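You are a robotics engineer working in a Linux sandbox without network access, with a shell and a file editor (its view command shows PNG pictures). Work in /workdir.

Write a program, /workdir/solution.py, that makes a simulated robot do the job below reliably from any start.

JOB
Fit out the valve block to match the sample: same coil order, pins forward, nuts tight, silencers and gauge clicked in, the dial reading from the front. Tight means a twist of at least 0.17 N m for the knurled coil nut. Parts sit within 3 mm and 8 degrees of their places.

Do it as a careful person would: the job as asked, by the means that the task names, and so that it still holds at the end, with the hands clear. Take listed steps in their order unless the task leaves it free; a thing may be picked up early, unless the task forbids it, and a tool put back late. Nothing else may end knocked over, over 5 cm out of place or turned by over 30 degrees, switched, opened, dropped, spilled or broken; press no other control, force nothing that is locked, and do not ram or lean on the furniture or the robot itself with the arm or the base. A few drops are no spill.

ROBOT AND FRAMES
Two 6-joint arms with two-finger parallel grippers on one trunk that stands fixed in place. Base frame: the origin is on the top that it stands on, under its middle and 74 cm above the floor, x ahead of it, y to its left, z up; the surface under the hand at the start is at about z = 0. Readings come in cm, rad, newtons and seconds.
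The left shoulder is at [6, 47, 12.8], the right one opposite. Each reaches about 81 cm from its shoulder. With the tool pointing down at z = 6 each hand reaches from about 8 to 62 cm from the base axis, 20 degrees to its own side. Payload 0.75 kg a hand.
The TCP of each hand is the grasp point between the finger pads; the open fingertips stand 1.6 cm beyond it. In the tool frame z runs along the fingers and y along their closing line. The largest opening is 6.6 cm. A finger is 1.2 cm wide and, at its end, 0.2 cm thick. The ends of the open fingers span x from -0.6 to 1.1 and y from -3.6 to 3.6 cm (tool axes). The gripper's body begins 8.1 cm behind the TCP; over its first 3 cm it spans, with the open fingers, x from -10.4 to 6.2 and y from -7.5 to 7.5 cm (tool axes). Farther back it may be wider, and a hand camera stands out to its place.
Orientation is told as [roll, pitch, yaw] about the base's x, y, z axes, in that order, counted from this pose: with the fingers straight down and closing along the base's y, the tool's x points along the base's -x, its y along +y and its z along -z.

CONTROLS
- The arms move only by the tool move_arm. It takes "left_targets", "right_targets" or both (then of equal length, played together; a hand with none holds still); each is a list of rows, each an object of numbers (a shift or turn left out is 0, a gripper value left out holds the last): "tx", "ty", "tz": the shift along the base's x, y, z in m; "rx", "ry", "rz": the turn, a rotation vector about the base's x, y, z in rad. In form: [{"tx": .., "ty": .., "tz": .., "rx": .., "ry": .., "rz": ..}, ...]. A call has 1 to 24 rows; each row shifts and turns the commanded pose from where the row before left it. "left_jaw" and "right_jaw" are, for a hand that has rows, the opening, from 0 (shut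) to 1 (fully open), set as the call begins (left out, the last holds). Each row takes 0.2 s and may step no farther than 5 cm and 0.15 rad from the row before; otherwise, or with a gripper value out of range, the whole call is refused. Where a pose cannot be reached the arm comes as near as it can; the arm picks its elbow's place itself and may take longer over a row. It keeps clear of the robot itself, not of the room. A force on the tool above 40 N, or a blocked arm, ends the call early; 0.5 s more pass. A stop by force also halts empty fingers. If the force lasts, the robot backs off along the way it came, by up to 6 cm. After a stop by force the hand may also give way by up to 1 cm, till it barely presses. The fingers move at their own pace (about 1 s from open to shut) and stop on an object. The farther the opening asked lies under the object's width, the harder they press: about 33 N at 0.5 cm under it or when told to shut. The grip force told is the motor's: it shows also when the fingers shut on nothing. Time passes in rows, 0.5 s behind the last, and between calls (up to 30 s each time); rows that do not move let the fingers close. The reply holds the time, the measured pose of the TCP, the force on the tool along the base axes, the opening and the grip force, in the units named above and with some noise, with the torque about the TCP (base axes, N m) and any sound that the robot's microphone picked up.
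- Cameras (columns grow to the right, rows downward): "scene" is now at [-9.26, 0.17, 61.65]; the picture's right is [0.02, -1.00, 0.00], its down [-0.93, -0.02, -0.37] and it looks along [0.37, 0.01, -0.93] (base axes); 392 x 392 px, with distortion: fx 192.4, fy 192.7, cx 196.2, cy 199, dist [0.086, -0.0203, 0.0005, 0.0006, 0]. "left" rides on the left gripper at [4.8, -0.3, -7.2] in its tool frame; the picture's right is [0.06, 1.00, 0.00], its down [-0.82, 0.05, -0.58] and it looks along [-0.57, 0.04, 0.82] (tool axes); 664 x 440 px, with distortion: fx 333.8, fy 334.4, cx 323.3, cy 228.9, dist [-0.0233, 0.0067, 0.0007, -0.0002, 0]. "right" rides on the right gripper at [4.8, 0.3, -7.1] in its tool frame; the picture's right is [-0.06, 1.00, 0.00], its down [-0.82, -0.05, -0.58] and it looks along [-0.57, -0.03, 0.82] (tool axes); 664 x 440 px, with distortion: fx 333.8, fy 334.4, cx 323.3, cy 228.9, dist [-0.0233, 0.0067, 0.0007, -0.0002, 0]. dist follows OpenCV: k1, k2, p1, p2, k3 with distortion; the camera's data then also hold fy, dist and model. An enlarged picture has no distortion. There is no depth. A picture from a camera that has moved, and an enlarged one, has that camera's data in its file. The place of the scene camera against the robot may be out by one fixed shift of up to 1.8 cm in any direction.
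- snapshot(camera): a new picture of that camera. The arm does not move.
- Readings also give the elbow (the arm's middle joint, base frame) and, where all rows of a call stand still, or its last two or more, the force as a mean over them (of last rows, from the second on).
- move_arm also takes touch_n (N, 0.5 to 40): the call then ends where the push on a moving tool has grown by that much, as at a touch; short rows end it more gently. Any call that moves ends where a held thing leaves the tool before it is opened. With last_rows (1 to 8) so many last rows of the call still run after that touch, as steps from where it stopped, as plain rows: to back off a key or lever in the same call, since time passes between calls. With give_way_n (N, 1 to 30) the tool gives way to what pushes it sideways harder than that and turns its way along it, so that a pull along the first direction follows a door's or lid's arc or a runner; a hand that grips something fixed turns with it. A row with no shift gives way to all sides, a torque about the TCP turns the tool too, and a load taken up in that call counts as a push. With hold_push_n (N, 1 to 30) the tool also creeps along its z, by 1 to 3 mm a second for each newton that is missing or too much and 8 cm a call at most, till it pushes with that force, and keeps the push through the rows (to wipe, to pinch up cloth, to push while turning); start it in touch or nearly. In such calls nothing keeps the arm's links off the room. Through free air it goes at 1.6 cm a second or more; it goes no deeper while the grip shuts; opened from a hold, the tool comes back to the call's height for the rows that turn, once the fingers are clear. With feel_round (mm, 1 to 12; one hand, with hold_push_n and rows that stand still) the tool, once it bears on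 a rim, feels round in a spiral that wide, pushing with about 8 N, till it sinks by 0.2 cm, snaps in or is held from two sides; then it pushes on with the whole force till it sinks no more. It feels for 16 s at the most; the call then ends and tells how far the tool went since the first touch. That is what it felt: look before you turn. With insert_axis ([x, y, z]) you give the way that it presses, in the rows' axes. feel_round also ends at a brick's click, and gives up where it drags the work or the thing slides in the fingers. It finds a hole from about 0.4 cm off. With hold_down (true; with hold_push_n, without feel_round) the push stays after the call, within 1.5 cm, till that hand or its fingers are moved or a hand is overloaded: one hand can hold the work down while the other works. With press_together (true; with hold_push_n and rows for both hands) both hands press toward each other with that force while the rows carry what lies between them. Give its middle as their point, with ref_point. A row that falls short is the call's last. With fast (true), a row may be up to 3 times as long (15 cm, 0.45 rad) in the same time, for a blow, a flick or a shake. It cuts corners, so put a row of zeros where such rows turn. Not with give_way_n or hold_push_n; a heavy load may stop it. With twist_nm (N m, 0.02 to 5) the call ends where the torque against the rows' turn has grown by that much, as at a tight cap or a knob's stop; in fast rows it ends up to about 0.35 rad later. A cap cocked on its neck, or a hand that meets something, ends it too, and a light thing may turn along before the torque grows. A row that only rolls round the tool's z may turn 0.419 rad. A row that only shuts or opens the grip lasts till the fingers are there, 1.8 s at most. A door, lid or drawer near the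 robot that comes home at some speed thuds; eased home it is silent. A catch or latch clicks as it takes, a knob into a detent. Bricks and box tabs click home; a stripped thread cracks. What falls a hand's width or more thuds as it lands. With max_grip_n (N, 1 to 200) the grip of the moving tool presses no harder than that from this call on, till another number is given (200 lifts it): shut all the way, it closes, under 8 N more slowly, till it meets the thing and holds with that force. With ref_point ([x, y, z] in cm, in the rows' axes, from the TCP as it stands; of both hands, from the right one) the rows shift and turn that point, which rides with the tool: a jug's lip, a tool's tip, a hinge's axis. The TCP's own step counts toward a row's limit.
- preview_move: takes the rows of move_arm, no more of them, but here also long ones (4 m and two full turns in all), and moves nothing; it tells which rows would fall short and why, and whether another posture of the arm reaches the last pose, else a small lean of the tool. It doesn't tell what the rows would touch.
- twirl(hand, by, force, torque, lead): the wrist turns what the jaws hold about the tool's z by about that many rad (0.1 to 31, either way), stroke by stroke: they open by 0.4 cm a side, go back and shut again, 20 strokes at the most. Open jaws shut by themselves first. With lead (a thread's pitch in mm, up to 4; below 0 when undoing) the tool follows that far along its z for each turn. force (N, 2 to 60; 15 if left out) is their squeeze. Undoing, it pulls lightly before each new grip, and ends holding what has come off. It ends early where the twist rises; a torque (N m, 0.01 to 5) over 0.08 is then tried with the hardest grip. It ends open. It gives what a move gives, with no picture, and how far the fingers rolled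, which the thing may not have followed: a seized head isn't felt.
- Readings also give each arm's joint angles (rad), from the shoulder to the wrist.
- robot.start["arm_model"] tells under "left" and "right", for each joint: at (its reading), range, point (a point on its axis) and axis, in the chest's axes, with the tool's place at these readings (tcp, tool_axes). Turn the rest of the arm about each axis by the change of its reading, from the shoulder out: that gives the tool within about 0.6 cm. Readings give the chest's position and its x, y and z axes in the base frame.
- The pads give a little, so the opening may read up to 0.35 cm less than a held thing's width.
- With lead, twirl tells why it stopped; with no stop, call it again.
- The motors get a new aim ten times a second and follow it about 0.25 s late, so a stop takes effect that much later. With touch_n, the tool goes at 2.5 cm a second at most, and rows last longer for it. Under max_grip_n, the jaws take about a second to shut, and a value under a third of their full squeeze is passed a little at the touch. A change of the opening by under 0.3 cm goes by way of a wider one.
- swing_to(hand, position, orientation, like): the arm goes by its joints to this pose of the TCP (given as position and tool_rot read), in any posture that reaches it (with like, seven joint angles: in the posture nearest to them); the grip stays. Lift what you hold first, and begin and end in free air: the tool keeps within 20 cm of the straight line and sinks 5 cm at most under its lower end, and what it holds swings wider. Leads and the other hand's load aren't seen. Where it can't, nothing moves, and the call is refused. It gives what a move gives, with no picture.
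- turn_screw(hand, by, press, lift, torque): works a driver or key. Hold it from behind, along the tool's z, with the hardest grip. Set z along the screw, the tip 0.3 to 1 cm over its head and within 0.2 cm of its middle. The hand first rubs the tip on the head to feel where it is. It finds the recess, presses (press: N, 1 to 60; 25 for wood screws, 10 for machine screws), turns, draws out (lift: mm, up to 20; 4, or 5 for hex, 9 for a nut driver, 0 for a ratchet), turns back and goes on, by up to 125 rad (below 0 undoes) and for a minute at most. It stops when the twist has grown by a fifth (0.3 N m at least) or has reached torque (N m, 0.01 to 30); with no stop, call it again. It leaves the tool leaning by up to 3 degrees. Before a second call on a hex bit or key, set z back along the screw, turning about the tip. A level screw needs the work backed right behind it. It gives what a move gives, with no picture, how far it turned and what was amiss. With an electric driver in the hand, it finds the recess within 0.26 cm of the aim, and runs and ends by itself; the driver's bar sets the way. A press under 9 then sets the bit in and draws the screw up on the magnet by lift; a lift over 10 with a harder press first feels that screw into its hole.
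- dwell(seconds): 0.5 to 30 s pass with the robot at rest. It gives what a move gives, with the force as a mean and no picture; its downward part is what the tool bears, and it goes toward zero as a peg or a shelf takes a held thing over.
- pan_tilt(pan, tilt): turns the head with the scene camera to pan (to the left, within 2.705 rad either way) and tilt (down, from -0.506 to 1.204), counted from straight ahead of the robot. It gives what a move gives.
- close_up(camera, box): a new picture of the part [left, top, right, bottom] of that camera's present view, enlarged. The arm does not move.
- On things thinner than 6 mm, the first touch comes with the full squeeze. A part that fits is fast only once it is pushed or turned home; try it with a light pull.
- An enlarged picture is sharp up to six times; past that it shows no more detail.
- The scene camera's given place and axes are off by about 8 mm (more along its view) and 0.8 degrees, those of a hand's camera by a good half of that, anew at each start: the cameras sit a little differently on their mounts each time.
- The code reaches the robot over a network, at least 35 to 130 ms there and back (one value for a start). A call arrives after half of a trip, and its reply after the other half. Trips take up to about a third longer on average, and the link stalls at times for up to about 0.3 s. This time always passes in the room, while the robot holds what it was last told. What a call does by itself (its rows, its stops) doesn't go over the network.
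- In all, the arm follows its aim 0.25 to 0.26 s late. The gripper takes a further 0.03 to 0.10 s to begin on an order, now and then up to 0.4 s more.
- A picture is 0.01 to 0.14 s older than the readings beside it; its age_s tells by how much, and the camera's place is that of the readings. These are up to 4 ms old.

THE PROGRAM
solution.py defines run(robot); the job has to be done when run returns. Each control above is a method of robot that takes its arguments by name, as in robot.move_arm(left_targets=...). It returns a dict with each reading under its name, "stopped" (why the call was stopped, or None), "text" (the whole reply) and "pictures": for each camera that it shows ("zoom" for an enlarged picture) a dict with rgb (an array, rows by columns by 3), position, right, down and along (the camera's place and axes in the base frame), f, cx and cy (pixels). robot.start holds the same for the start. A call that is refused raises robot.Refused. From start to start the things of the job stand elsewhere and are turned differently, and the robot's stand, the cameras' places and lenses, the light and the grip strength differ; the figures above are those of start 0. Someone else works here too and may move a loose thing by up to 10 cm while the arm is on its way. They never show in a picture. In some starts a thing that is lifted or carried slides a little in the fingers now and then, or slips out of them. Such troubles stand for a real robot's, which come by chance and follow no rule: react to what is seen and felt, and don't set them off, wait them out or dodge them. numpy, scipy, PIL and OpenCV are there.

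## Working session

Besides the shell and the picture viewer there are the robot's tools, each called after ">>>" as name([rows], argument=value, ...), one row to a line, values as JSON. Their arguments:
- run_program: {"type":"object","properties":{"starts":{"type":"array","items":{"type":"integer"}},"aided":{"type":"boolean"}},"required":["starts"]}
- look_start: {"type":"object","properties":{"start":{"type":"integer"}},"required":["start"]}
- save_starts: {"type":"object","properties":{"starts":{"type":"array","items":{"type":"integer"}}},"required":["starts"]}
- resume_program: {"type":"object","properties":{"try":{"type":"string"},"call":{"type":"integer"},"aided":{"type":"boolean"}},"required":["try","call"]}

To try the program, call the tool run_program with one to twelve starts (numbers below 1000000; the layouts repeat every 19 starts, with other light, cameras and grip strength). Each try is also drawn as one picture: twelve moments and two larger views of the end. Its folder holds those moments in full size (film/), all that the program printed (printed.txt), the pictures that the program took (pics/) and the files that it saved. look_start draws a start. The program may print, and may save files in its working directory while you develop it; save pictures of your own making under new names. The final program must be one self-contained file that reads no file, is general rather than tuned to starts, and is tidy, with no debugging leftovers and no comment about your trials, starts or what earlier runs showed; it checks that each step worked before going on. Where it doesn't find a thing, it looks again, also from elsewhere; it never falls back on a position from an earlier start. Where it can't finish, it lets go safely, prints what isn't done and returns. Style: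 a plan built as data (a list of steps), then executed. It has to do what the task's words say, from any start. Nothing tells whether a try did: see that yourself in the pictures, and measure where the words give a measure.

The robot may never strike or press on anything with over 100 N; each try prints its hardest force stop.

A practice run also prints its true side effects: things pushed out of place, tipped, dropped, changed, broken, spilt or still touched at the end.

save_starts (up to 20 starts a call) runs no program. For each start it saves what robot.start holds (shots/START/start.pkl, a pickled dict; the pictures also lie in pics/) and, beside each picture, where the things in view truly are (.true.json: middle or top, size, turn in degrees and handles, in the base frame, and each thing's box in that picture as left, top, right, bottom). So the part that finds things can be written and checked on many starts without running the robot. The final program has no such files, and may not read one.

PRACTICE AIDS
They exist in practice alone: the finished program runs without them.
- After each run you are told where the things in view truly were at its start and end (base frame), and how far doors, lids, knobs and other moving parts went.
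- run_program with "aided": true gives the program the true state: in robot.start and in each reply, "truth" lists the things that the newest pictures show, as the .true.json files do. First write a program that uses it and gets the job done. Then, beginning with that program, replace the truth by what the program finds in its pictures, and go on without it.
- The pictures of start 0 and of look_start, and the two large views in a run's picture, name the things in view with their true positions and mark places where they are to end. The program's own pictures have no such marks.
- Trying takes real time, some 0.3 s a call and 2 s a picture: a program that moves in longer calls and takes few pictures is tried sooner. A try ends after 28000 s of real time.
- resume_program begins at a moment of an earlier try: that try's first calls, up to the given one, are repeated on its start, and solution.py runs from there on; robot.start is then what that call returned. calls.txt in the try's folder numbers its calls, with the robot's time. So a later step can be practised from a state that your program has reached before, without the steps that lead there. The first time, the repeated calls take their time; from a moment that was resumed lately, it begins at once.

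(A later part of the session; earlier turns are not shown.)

View /workdir/v/m0.png

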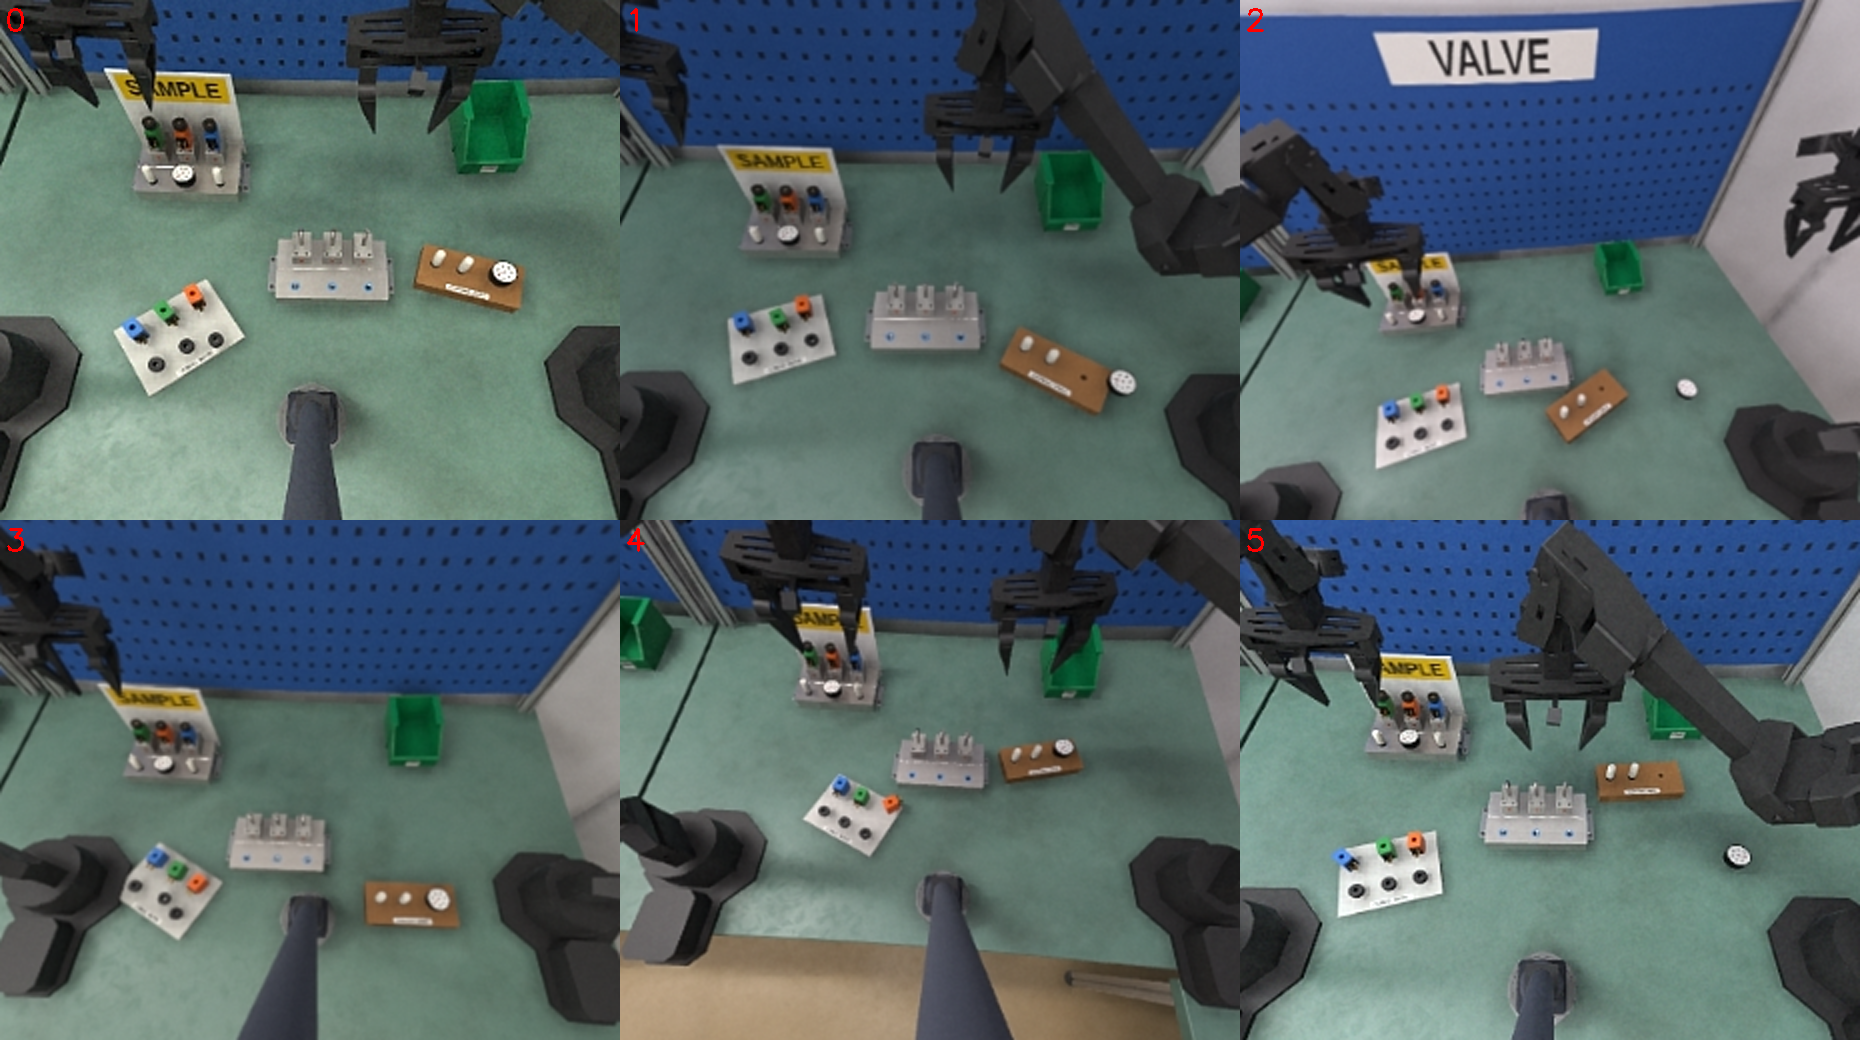

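View /workdir/v/m1.png

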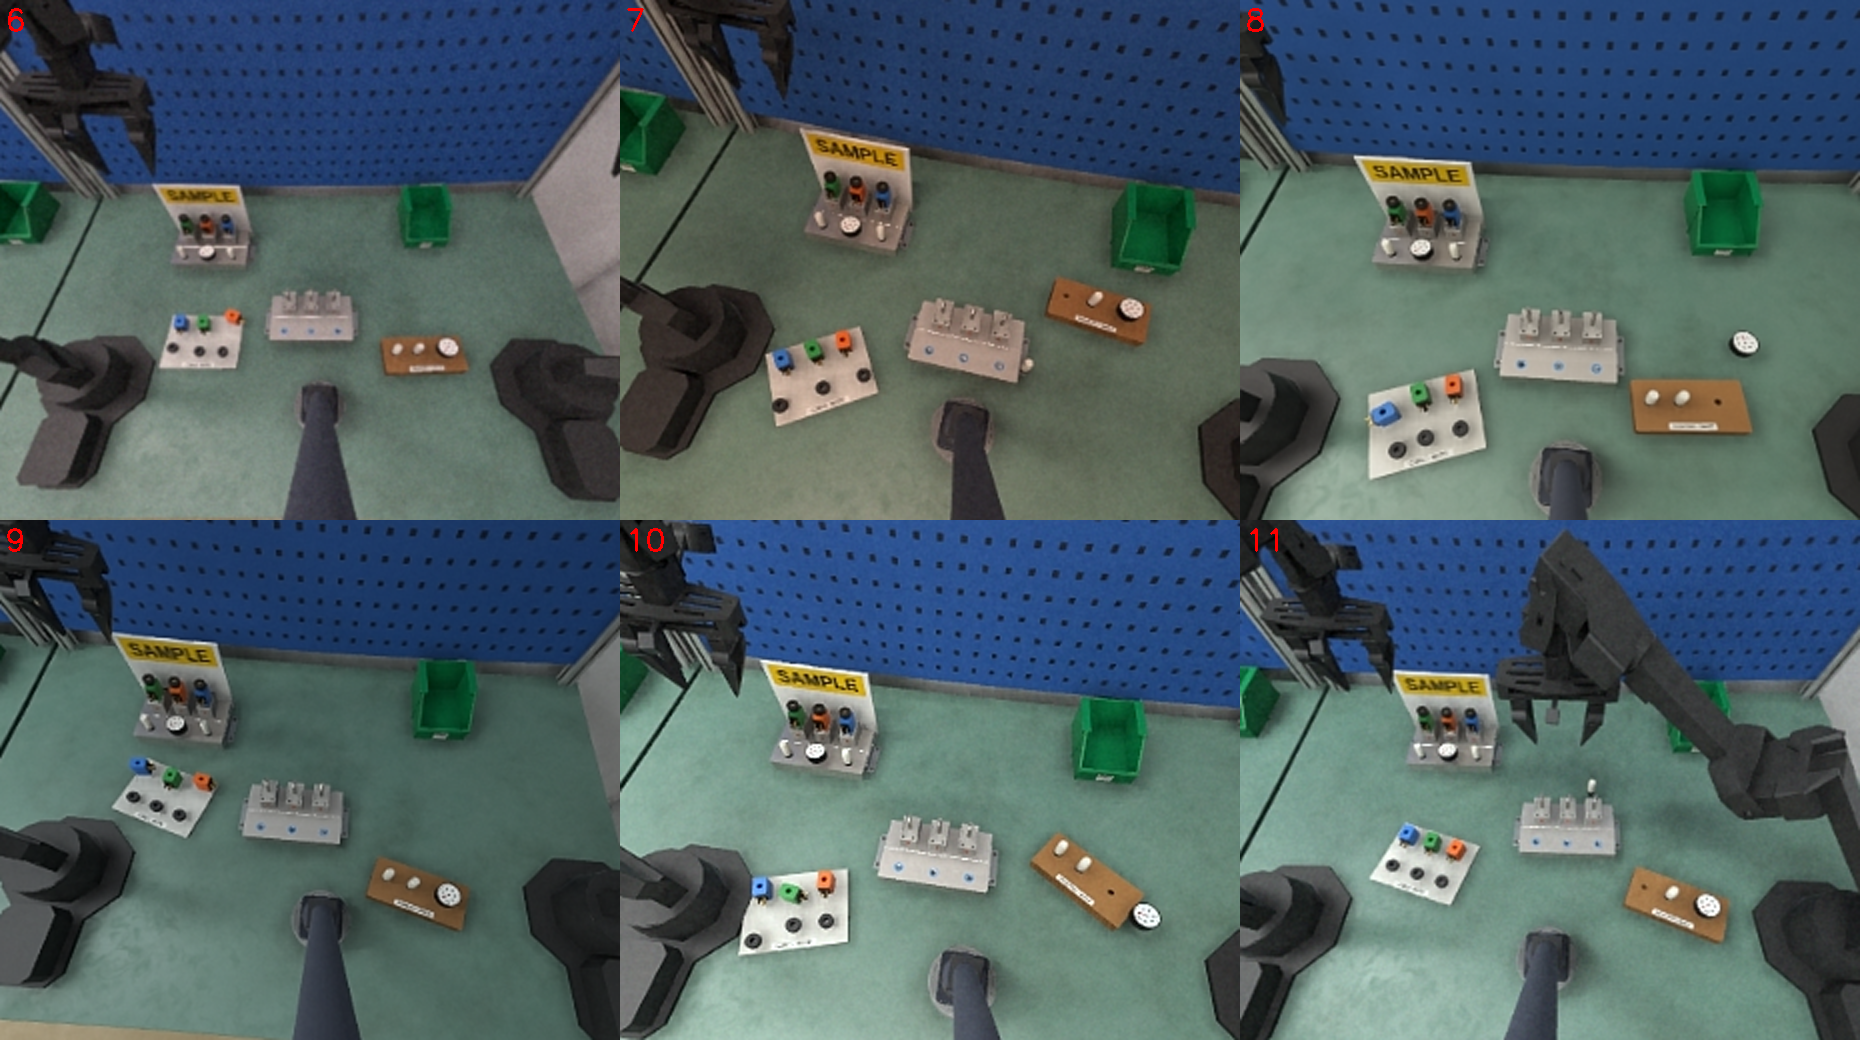

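View /workdir/v/m2.png

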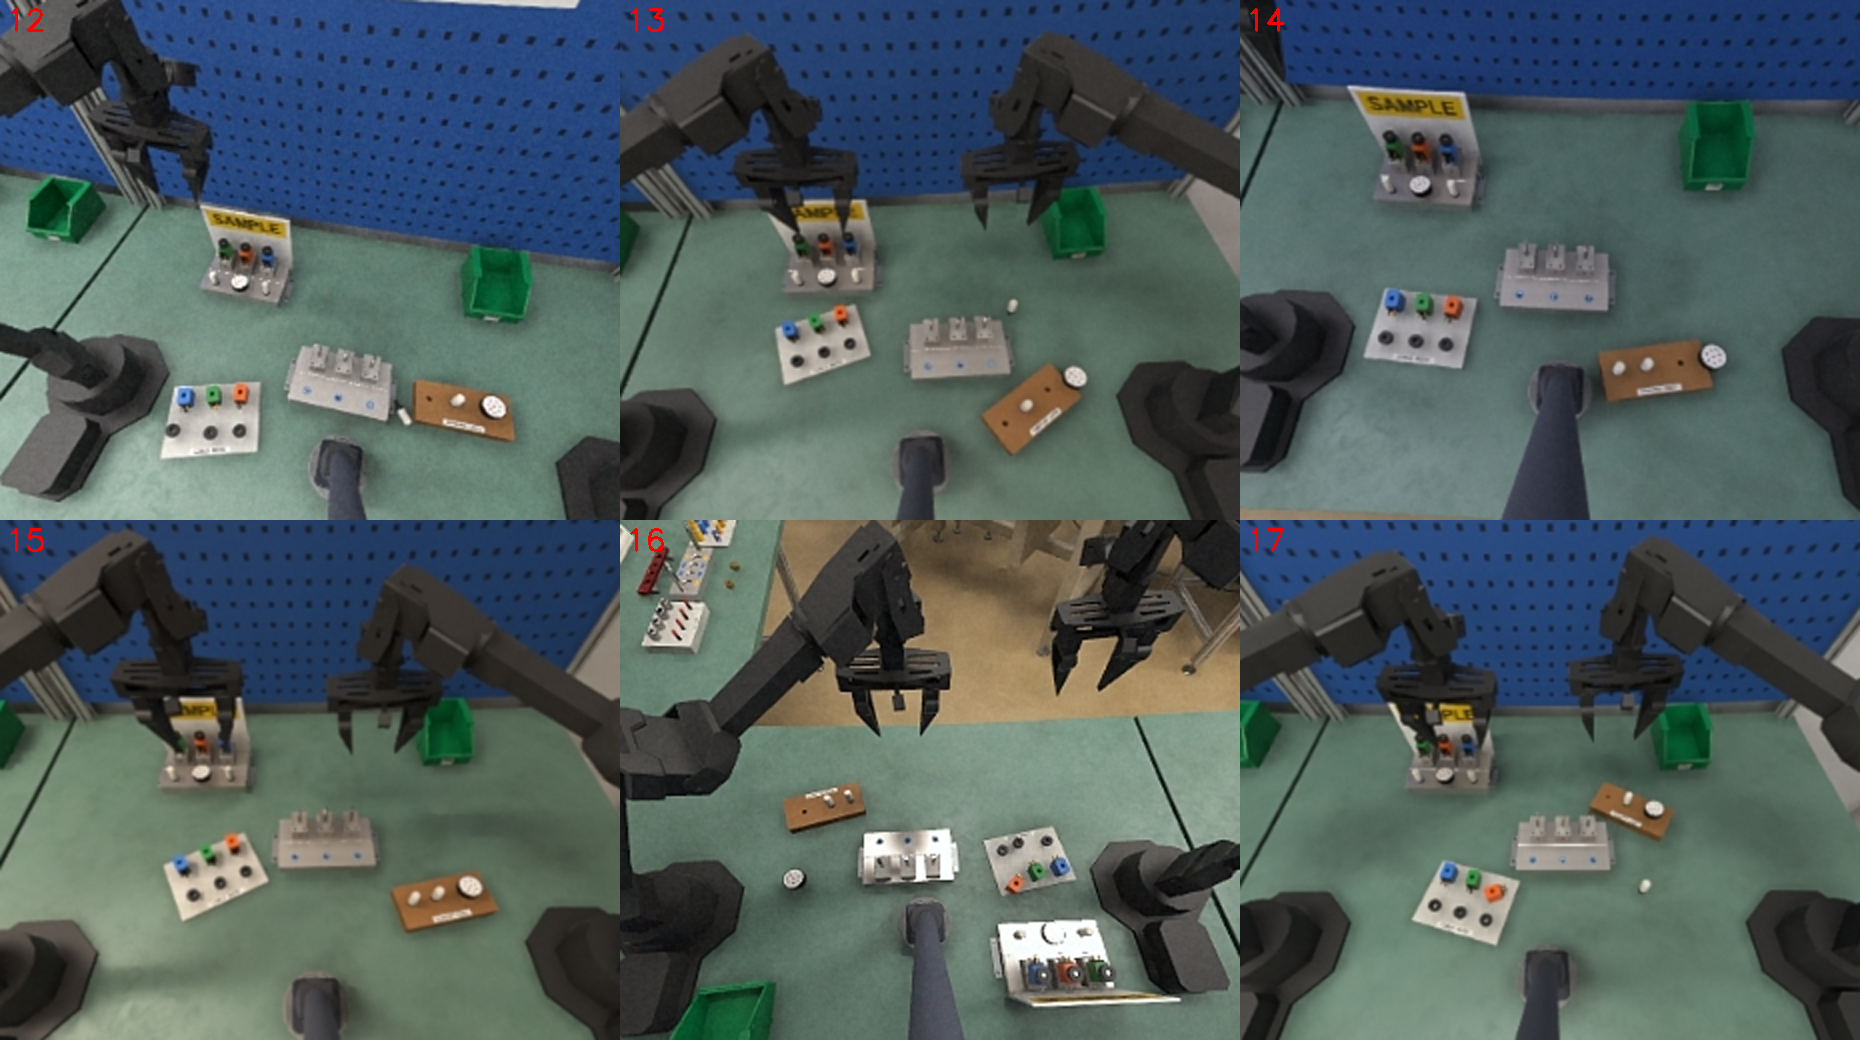

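```bash
mkdir -p /workdir/dev; cd /workdir; cat > solution.py <<'EOF'
import numpy as np, pickle, os, sys, time
from scipy.spatial.transform import Rotation as Rot
R0=np.diag([-1.,1,-1])
def rot(r,h): return Rot.from_euler('xyz',r[h+'_tool_rot']).as_matrix()
def run(robot):
    print(os.getcwd(), os.listdir('.'), sys.version, os.cpu_count())
    print([m for m in dir(robot) if not m.startswith('_')])
    last=[robot.start]
    print(robot.start.keys())
    def show(r,h):
        print(r['clock'],r[h+'_position'],r[h+'_tool_rot'],r[h+'_wrist_force'],r[h+'_wrist_torque'],r[h+'_gripper_width'],r['stopped'],list(r.get('pictures',{})))
    def go(h,p,e,jaw=None):
        r=last[0]
        d=(np.array(p)-r[h+'_position'])/100
        w=(Rot.from_euler('xyz',e)*Rot.from_euler('xyz',r[h+'_tool_rot']).inv()).as_rotvec()
        n=int(max(1,np.ceil(np.linalg.norm(d)/0.04),np.ceil(np.linalg.norm(w)/0.14)))
        rows=[dict(zip(('tx','ty','tz','rx','ry','rz'),map(float,np.r_[d,w]/n)))]*n
        k={h+'_targets':rows}
        if jaw is not None: k[h+'_jaw']=jaw
        r=robot.move_arm(**k); last[0]=r
        print('go',h,p,e); show(r,h)
        return r
    for box in ([170,140,245,215],[95,70,175,150],[90,170,170,250],[240,145,310,215]):
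        r=robot.close_up(camera='scene',box=box)
        z=r['pictures']['zoom']; print({k:(v.shape if k=='rgb' else v) for k,v in z.items()})
    print(r['text'])
    r=go('right',[30,-35,25],[0,0,0]); print(r['text'])
    r=go('left',[24,0,18],[0,0,0]); print(r['text'])
    for i in range(3): go('left',[24,0,18],[0,0,0])
    r=robot.snapshot(camera='left'); print(r['text'])
    r=robot.close_up(camera='left',box=[222,100,442,320]); z=r['pictures']['zoom']; print({k:(v.shape if k=='rgb' else v) for k,v in z.items()})
    go('left',[27,0,13],[0,0,0])
    r=robot.snapshot(camera='left')
    r=robot.close_up(camera='left',box=[222,120,442,340])
    go('left',[27,0,13],[0,0,0],jaw=0)
    r=robot.move_arm(left_targets=[{}]*3); show(r,'left')
    r=robot.snapshot(camera='left')
    go('left',[27,0,15],[0,0,-1.57],jaw=1)
    r=robot.snapshot(camera='left')
    print(robot.preview_move(left_targets=[{'tx':-0.25,'tz':-0.05}]))
    go('left',[15,22,14],[0,0,0.6])
    r=robot.snapshot(camera='left')
    go('left',[16.5,23.8,8],[0,0,0.75])
    r=robot.snapshot(camera='left')
    r=robot.close_up(camera='left',box=[222,100,442,320])
    go('right',[25,-27,14],[0,0,0])
    r=robot.snapshot(camera='right')
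    go('right',[24,-31,8],[0,0,0])
    r=robot.snapshot(camera='right')
    r=robot.close_up(camera='right',box=[222,100,442,320])
    go('left',[16.5,23.8,20],[0,0,0])
    go('left',[43,20,17],[0,0,0])
    r=robot.snapshot(camera='left')
    r=robot.close_up(camera='left',box=[222,100,442,320])
EOF
```

```text
(no output)
```

>>> run_program(starts=[0], aided=true)

```text
start 0: the program ran to its end; ended at 26 s after 34 calls; force stops 0; side effects: none; picture: runs/003_start0/film.png
truly, at the start (base frame, cm): green valve coil middle [16.2, 23.6, 2.3], turned -46.0 degrees; orange valve coil middle [19.1, 19.5, 2.3], turned -60.0 degrees; blue valve coil middle [13.1, 27.9, 2.3], turned -50.0 degrees; knurled coil nut middle [8.2, 24.4, 1.5], turned -54.0 degrees; knurled coil nut middle [11.2, 20.2, 1.5], turned -54.0 degrees; knurled coil nut middle [12.4, 15.7, 1.5], turned 4.0 degrees; silencer middle [26.7, -20.9, 3.2], turned -106.0 degrees; silencer middle [25.5, -25.2, 3.2], turned -106.0 degrees; pressure gauge middle [23.9, -31.0, 2.7], turned -106.0 degrees; kit board middle [24.6, -26.5, 1.1], turned -106.0 degrees; kit board middle [13.7, 21.9, 0.4], turned -54.0 degrees; green parts bin middle [55.5, -33.0, 3.8], turned -88.0 degrees
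truly, at the end (base frame, cm): green valve coil middle [16.2, 23.6, 2.3], turned -46.0 degrees; orange valve coil middle [19.1, 19.5, 2.3], turned -60.0 degrees; blue valve coil middle [13.1, 27.9, 2.3], turned -50.0 degrees; knurled coil nut middle [8.2, 24.4, 1.5], turned -54.0 degrees; knurled coil nut middle [11.2, 20.2, 1.5], turned -54.0 degrees; knurled coil nut middle [12.4, 15.7, 1.5], turned 4.0 degrees; silencer middle [26.7, -20.9, 3.2], turned -106.0 degrees; silencer middle [25.5, -25.2, 3.2], turned -106.0 degrees; pressure gauge middle [23.9, -31.0, 2.7], turned -106.0 degrees; kit board middle [24.6, -26.5, 1.1], turned -106.0 degrees; green parts bin middle [55.5, -33.0, 3.8], turned -88.0 degrees; kit board middle [13.7, 21.9, 0.4], turned -54.0 degrees
t by 4.4 cm and 0.0 rad; no clear posture reaches the last pose from here)", 'truth': [{'name': 'green valve coil', 'centre': [16.2, 23.6, 2.3], 'size': [2.2, 4.2, 3.0], 'yaw': -46.0, 'tilt': 0, 'foot_top_z': [0.8, 3.8]}, {'name': 'orange valve coil', 'centre': [19.1, 19.5, 2.3], 'size': [2.2, 4.2, 3.0], 'yaw': -60.0, 'tilt': 0, 'foot_top_z': [0.8, 3.8]}, {'name': 'blue valve coil', 'centre': [13.1, 27.9, 2.3], 'size': [2.2, 4.2, 3.0], 'yaw': -50.0, 'tilt': 0, 'foot_top_z': [0.8, 3.8]}, {'name': 'knurled coil nut', 'centre': [8.2, 24.4, 1.5], 'size': [2.4, 2.4, 1.4], 'yaw': -54.0, 'tilt': 0, 'foot_top_z': [0.8, 2.2]}, {'name': 'knurled coil nut', 'centre': [11.2, 20.2, 1.5], 'size': [2.4, 2.4, 1.4], 'yaw': -54.0, 'tilt': 0, 'foot_top_z': [0.8, 2.2]}, {'name': 'knurled coil nut', 'centre': [12.4, 15.7, 1.5], 'size': [2.4, 2.4, 1.4], 'yaw': 4.0, 'tilt': 0, 'foot_top_z': [0.8, 2.2]}, {'name': 'silencer', 'centre': [26.7, -20.9, 3.2], 'size': [1.6, 1.6, 4.9], 'yaw': -106.0, 'tilt': 0, 'foot_top_z': [0.7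, 5.6]}, {'name': 'silencer', 'centre': [25.5, -25.2, 3.2], 'size': [1.6, 1.6, 4.9], 'yaw': -106.0, 'tilt': 0, 'foot_top_z': [0.7, 5.6]}, {'name': 'pressure gauge', 'centre': [23.9, -31.0, 2.7], 'size': [4.0, 4.0, 4.0], 'yaw': -106.0, 'tilt': 0, 'foot_top_z': [0.7, 4.7]}, {'name': 'kit board', 'centre': [24.6, -26.5, 1.1], 'size': [17.0, 8.0, 2.2], 'yaw': -106.0, 'tilt': 0, 'foot_top_z': [0.0, 2.2]}, {'name': 'kit board', 'centre': [13.7, 21.9, 0.4], 'size': [17.0, 13.0, 0.8], 'yaw': -54.0, 'tilt': 0, 'foot_top_z': [0.0, 0.8]}, {'name': 'green parts bin', 'centre': [55.5, -33.0, 3.8], 'size': [11.8, 15.0, 7.5], 'yaw': -88.0, 'tilt': 0, 'foot_top_z': [0.0, 7.5]}], 'pictures': {}}
go left [15, 22, 14] [0, 0, 0.6]
17.7 [15.16, 21.92, 14.36] [0.025, -0.017, 0.59] [1.7, -5.1, 0.2] [0.17, 0.04, -0.03] 6.56 None []
go left [16.5, 23.8, 8] [0, 0, 0.75]
18.8 [16.29, 23.75, 8.64] [-0.01, 0.0, 0.746] [-0.7, 0.7, 2.5] [0.18, 0.04, -0.02] 6.56 None []
go right [25, -27, 14] [0, 0, 0]
20.3 [24.88, -27.09, 14.53] [0.014, -0.011, 0.002] [-0.1, 0.0, 2.7] [-0.04, 0.12, 0.01] 6.59 None []
go right [24, -31, 8] [0, 0, 0]
21.4 [23.98, -30.92, 7.94] [-0.007, 0.0, 0.003] [2.5, 1.8, 1.8] [-0.02, 0.1, -0.04] 6.59 None []
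go left [16.5, 23.8, 20] [0, 0, 0]
23.4 [16.49, 23.86, 19.14] [0.014, 0.014, 0.011] [-0.1, -1.2, -3.9] [-0.12, -0.13, 0.01] 6.56 None []
go left [43, 20, 17] [0, 0, 0]
25.4 [42.98, 20.03, 17.06] [-0.009, 0.007, -0.002] [-5.2, 2.1, -1.8] [0.07, -0.01, 0.02] 6.56 None []
```

```bash
cd /workdir/runs/003_start0; ls . pics film; cut -c1-600 printed.txt; cat calls.txt | cut -c1-200
```

```text
.:
calls.txt
film
film.png
pics
printed.txt
solution.py

film:
00_0s.png
01_0s.png
02_5s.png
03_5s.png
04_11s.png
05_11s.png
06_18s.png
07_18s.png
08_23s.png
09_23s.png
10_26s.png
11_26s.png

pics:
000_left.json
000_left.png
000_right.json
000_right.png
000_scene.json
000_scene.png
001_zoom.json
001_zoom.png
002_zoom.json
002_zoom.png
003_zoom.json
003_zoom.png
004_zoom.json
004_zoom.png
011_left.json
011_left.png
012_zoom.json
012_zoom.png
014_left.json
014_left.png
015_zoom.json
015_zoom.png
019_left.json
019_left.png
021_left.json
021_left.png
025_left.json
025_left.png
027_left.json
027_left.png
028_zoom.json
028_zoom.png
030_right.json
030_right.png
032_right.json
032_right.png
033_zoom.json
033_zoom.png
037_left.json
037_left.png
038_zoom.json
038_zoom.png
/workdir/runs/003_start0 ['.link', 'solution.py', 'printed.txt', 'pics'] 3.13.15 (main, Aug  5 2026, 12:25:43) [GCC 15.3.0] 2
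['Refused', 'start']
dict_keys(['stopped', 'text', 'clock', 'left_position', 'left_tool_rot', 'left_wrist_force', 'left_wrist_torque', 'left_gripper_width', 'left_grasp_force', 'left_joint angles', 'left_elbow', 'right_position', 'right_tool_rot', 'right_wrist_force', 'right_wrist_torque', 'right_gripper_width', 'right_grasp_force', 'right_joint angles', 'right_elbow', 'chest position', 'chest axes', 'head pan, tilt', 'truth', 'pictures', 'arm_model'])
{'position': array([-9.26,  0.17, 61.65]), 'right': array([ 0.0247, -0.9997,  0.    ]), 'down': array([-0.9273, -0.0229, -0.3737]), 'along': array([ 0.3735,  0.0092, -0.9276]), 'f': 1010.3, 'cx': 137.4, 'cy': 307.6, 'age_s': 0.048, 'rgb': (392, 392, 3)}
{'position': array([-9.26,  0.17, 61.65]), 'right': array([ 0.0247, -0.9997,  0.    ]), 'down': array([-0.9273, -0.0229, -0.3737]), 'along': array([ 0.3735,  0.0092, -0.9276]), 'f': 964.8, 'cx': 495.2, 'cy': 628.6, 'age_s': 0.028, 'rgb': (392, 392, 3)}
{'position': array([-9.26,  0.17, 61.65]), 'right': array([ 0.0247, -0.9997,  0.    ]), 'down': array([-0.9273, -0.0229, -0.3737]), 'along': array([ 0.3735,  0.0092, -0.9276]), 'f': 949.9, 'cx': 516.5, 'cy': 142.4, 'age_s': 0.051, 'rgb': (392, 392, 3)}
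{'position': array([-9.26,  0.17, 61.65]), 'right': array([ 0.0247, -0.9997,  0.    ]), 'down': array([-0.9273, -0.0229, -0.3737]), 'along': array([ 0.3735,  0.0092, -0.9276]), 'f': 1089.6, 'cx': -240.4, 'cy': 302.2, 'age_s': 0.021, 'rgb': (392, 392, 3)}
5.66 times; it has an f, cx and cy of its own
go right [30, -35, 25] [0, 0, 0]
2.3 [30.14, -34.98, 25.47] [0.003, 0.0, -0.004] [4.9, 2.7, 3.8] [-0.01, -0.08, 0.01] 6.59 None []
clock: 2.3
left_position: [36.7, 24.81, 25.15]
left_tool_rot: [0.01, 0.009, -0.003]
left_wrist_force: [1.3, -0.9, 0.9]
left_wrist_torque: [0.03, 0.11, -0.01]
left_gripper_width: 6.59
left_grasp_force: 0.1
left_joint angles: [0.627, 0.079, 0.0, 1.396, -0.003, 1.681, 0.623]
left_elbow: [12.7, 42.1, 42.21]
right_position: [30.14, -34.98, 25.47]
right_tool_rot: [0.003, 0.0, -0.004]
right_wrist_force: [4.9, 2.7, 3.8]
right_wrist_torque: [-0.01, -0.08, 0.01]
right_gripper_width: 6.59
right_grasp_force: 0.0
right_joint angles: [0.459, -0.293, 0.0, 1.791, 0.003, 1.642, 0.461]
right_elbow: [3.3, -48.3, 43.21]
right joints allow a turn about the tool's z of: [2.618, -3.491]
chest position: [-0.01, -0.0, 12.8]
chest axes: [[1.0, 0.0, 0.0], [0.0, 1.0, 0.0], [0.0, 0.0, 1.0]]
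head pan, tilt: [0.024, 1.189]
go left [24, 0, 18] [0, 0, 0]
4.5 [23.78, 0.14, 17.91] [0.005, -0.004, -0.004] [-2.9, 9.3, -3.4] [-0.19, -0.01, -0.02] 6.59 None []
clock: 4.5
left_position: [23.78, 0.14, 17.91]
left_tool_rot: [0.005, -0.004, -0.004]
left_wrist_force: [-2.9, 9.3, -3.4]
left_wrist_torque: [-0.19, -0.01, -0.02]
left_gripper_width: 6.59
left_grasp_force: 0.0
left_joint angles: [1.21, 0.529, 0.0, 0.969, -0.003, 1.648, 1.204]
left_elbow: [13.21, 28.0, 35.7]
right_position: [30.08, -35.02, 25.4]
right_tool_rot: [0.003, 0.002, -0.002]
right_wrist_force: [3.3, 2.3, 1.9]
right_wrist_torque: [-0.02, -0.08, -0.02]
right_gripper_width: 6.59
right_grasp_force: 0.0
right_joint angles: [0.459, -0.295, 0.0, 1.794, 0.003, 1.642, 0.461]
right_elbow: [3.3, -48.3, 43.21]
left joints allow a turn about the tool's z of: [4.189, -1.745]
chest position: [-0.01, -0.0, 12.8]
chest axes: [[1.0, 0.0, 0.0], [0.0, 1.0, 0.0], [0.0, 0.0, 1.0]]
head pan, tilt: [0.024, 1.189]
go left [24, 0, 18] [0, 0, 0]
5.3 [23.88, -0.07, 18.03] [0.004, -0.004, -0.004] [-4.1, 10.4, -3.7] [-0.2, -0.01, 0.0] 6.59 None []
go left [24, 0, 18] [0, 0, 0]
6.1 [24.18, -0.06, 17.96] [-0.002, 0.0, 0.005] [0.7, -3.5, 2.3] [0.21, 0.01, 0.01] 6.59 None []
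go left [24, 0, 18] [0, 0, 0]
6.9 [24.16, 0.01, 17.72] [0.002, 0.001, 0.005] [1.7, -6.4, 3.3] [0.22, 0.02, 0.04] 6.59 None []
taken
{'position': array([19.37, -0.25, 24.92]), 'right': array([-0.0635,  0.998 ,  0.0018]), 'down': array([0.8183, 0.0511, 0.5725]), 'along': array([ 0.5712,  0.0379, -0.8199]), 'f': 665.8, 'cx': 314.3, 'cy': 258.3, 'age_s': 0.027, 'rgb': (441, 664, 3)}
go left [27, 0, 13] [0, 0, 0]
8.0 [26.94, 0.22, 13.81] [-0.009, 0.0, 0.007] [-0.7, -0.4, 1.9] [0.13, 0.13, 0.04] 6.59 None []
go left [27, 0, 13] [0, 0, 0]
9.5 [27.11, 0.03, 12.6] [0.0, -0.002, 0.0] [0.8, -2.5, 3.1] [0.22, 0.05, 0.03] 0.0 None []
10.7 [27.11, 0.03, 12.58] [0.0, -0.002, -0.002] [0.6, -2.6, 2.7] [0.18, 0.07, 0.03] 0.0 None []
go left [27, 0, 15] [0, 0, -1.57]
13.7 [26.86, -0.07, 14.8] [-0.017, 0.01, -1.574] [-5.0, 8.3, -2.3] [-0.23, -0.04, 0.01] 6.56 None []
{'stopped': None, 'text': "left hand would fall short: row 1 (row 1: the arm would meet the robot's body; short by 4.4 cm and 0.0 rad; no clear posture reaches the last pose from here)", 'left hand would fall short': "row 1 (row 1: the arm would meet the robot's body; short by 4.4 cm and 0.0 rad; no clear posture reaches the last pose from here)", 'truth': [{'name': 'green valve coil', 'centre': [16.2, 23.6, 2.3], 'size': [2.2, 4.2, 3.0], 'yaw': -46.0, 'tilt': 0, 'foot_top_z': [0.8, 3.8]}, {'name': 'orange valve coil', 'centre': [19.1, 19.5, 2.3], 'size': [2.2, 4.2, 3.0], 'yaw': -60.0, 'tilt':
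go left [15, 22, 14] [0, 0, 0.6]
17.7 [15.16, 21.92, 14.36] [0.025, -0.017, 0.59] [1.7, -5.1, 0.2] [0.17, 0.04, -0.03] 6.56 None []
go left [16.5, 23.8, 8] [0, 0, 0.75]
18.8 [16.29, 23.75, 8.64] [-0.01, 0.0, 0.746] [-0.7, 0.7, 2.5] [0.18, 0.04, -0.02] 6.56 None []
go right [25, -27, 14] [0, 0, 0]
20.3 [24.88, -27.09, 14.53] [0.014, -0.011, 0.002] [-0.1, 0.0, 2.7] [-0.04, 0.12, 0.01] 6.59 None []
go right [24, -31, 8] [0, 0, 0]
21.4 [23.98, -30.92, 7.94] [-0.007, 0.0, 0.003] [2.5, 1.8, 1.8] [-0.02, 0.1, -0.04] 6.59 None []
go left [16.5, 23.8, 20] [0, 0, 0]
23.4 [16.49, 23.86, 19.14] [0.014, 0.014, 0.011] [-0.1, -1.2, -3.9] [-0.12, -0.13, 0.01] 6.56 None []
go left [43, 20, 17] [0, 0, 0]
25.4 [42.98, 20.03, 17.06] [-0.009, 0.007, -0.002] [-5.2, 2.1, -1.8] [0.07, -0.01, 0.02] 6.56 None []
1 0.1 s close_up
2 0.2 s close_up
3 0.3 s close_up
4 0.3 s close_up
5 2.3 s move_arm
6 4.5 s move_arm
7 5.3 s move_arm
8 6.1 s move_arm
9 6.9 s move_arm
10 6.9 s snapshot
11 7.0 s close_up
12 8.0 s move_arm
13 8.1 s snapshot
14 8.2 s close_up
15 9.5 s move_arm
16 10.7 s move_arm
17 10.7 s snapshot
18 13.7 s move_arm
19 13.8 s snapshot
20 13.9 s preview_move
21 17.7 s move_arm
22 17.8 s snapshot
23 18.8 s move_arm
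24 18.8 s snapshot
25 18.9 s close_up
26 20.3 s move_arm
27 20.4 s snapshot
28 21.4 s move_arm
29 21.5 s snapshot
30 21.6 s close_up
31 23.4 s move_arm
32 25.4 s move_arm
33 25.5 s snapshot
34 25.6 s close_up
```

View /workdir/runs/003_start0/film.png

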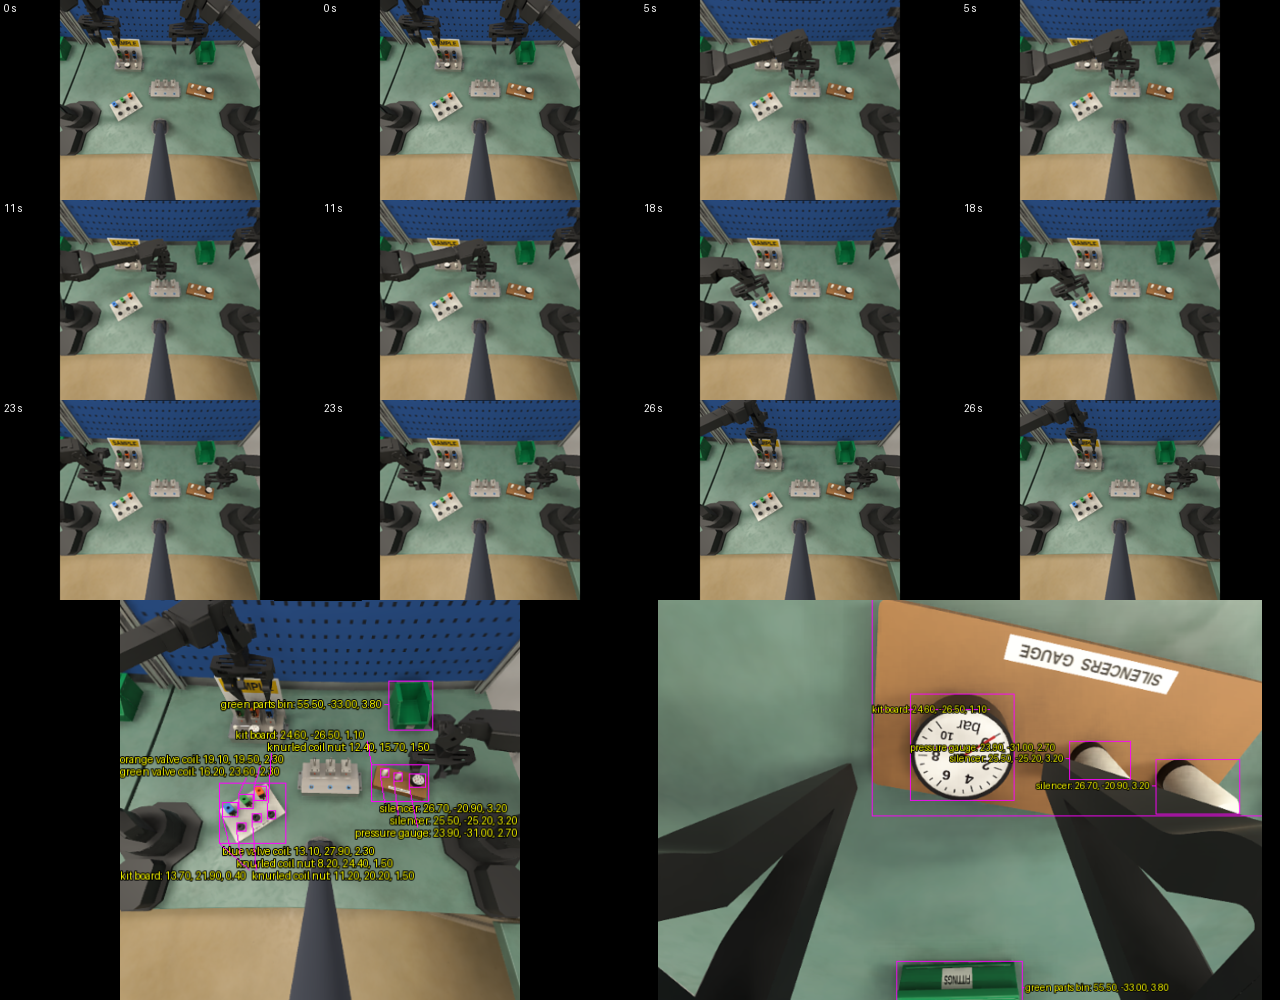

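```bash
cd /workdir; cat > dev/mont.py <<'EOF'
import sys,cv2,numpy as np
def mont(ims,cols,out,scale=1,labels=None):
    ims=[cv2.resize(i,None,fx=scale,fy=scale,interpolation=cv2.INTER_CUBIC if scale>1 else cv2.INTER_AREA) if scale!=1 else i for i in ims]
    H=max(i.shape[0] for i in ims);W=max(i.shape[1] for i in ims)
    rows=(len(ims)+cols-1)//cols
    o=np.zeros((rows*H,cols*W,3),np.uint8)
    for k,i in enumerate(ims):
        if i.ndim==2: i=np.dstack([i]*3)
        o[k//cols*H:k//cols*H+i.shape[0],k%cols*W:k%cols*W+i.shape[1]]=i
        if labels: cv2.putText(o,str(labels[k]),(k%cols*W+4,k//cols*H+18),0,0.55,(0,255,255),2)
    cv2.imwrite(out,o)
if __name__=='__main__':
    out,cols,scale=sys.argv[1],int(sys.argv[2]),float(sys.argv[3])
    fs=sys.argv[4:]
    mont([cv2.imread(f) for f in fs],cols,out,scale,[f.split('/')[-1][:-4] for f in fs])
EOF
P=runs/003_start0/pics; python3 dev/mont.py v/a.png 2 2 $P/00[1-4]_zoom.png;  python3 dev/mont.py v/b.png 2 1.4 $P/01[1-9]*.png $P/021*.png;  python3 dev/mont.py v/c.png 2 1.4 $P/02[5-9]*.png $P/03[2-3]*.png $P/038*.png
```

```text
(no output)
```

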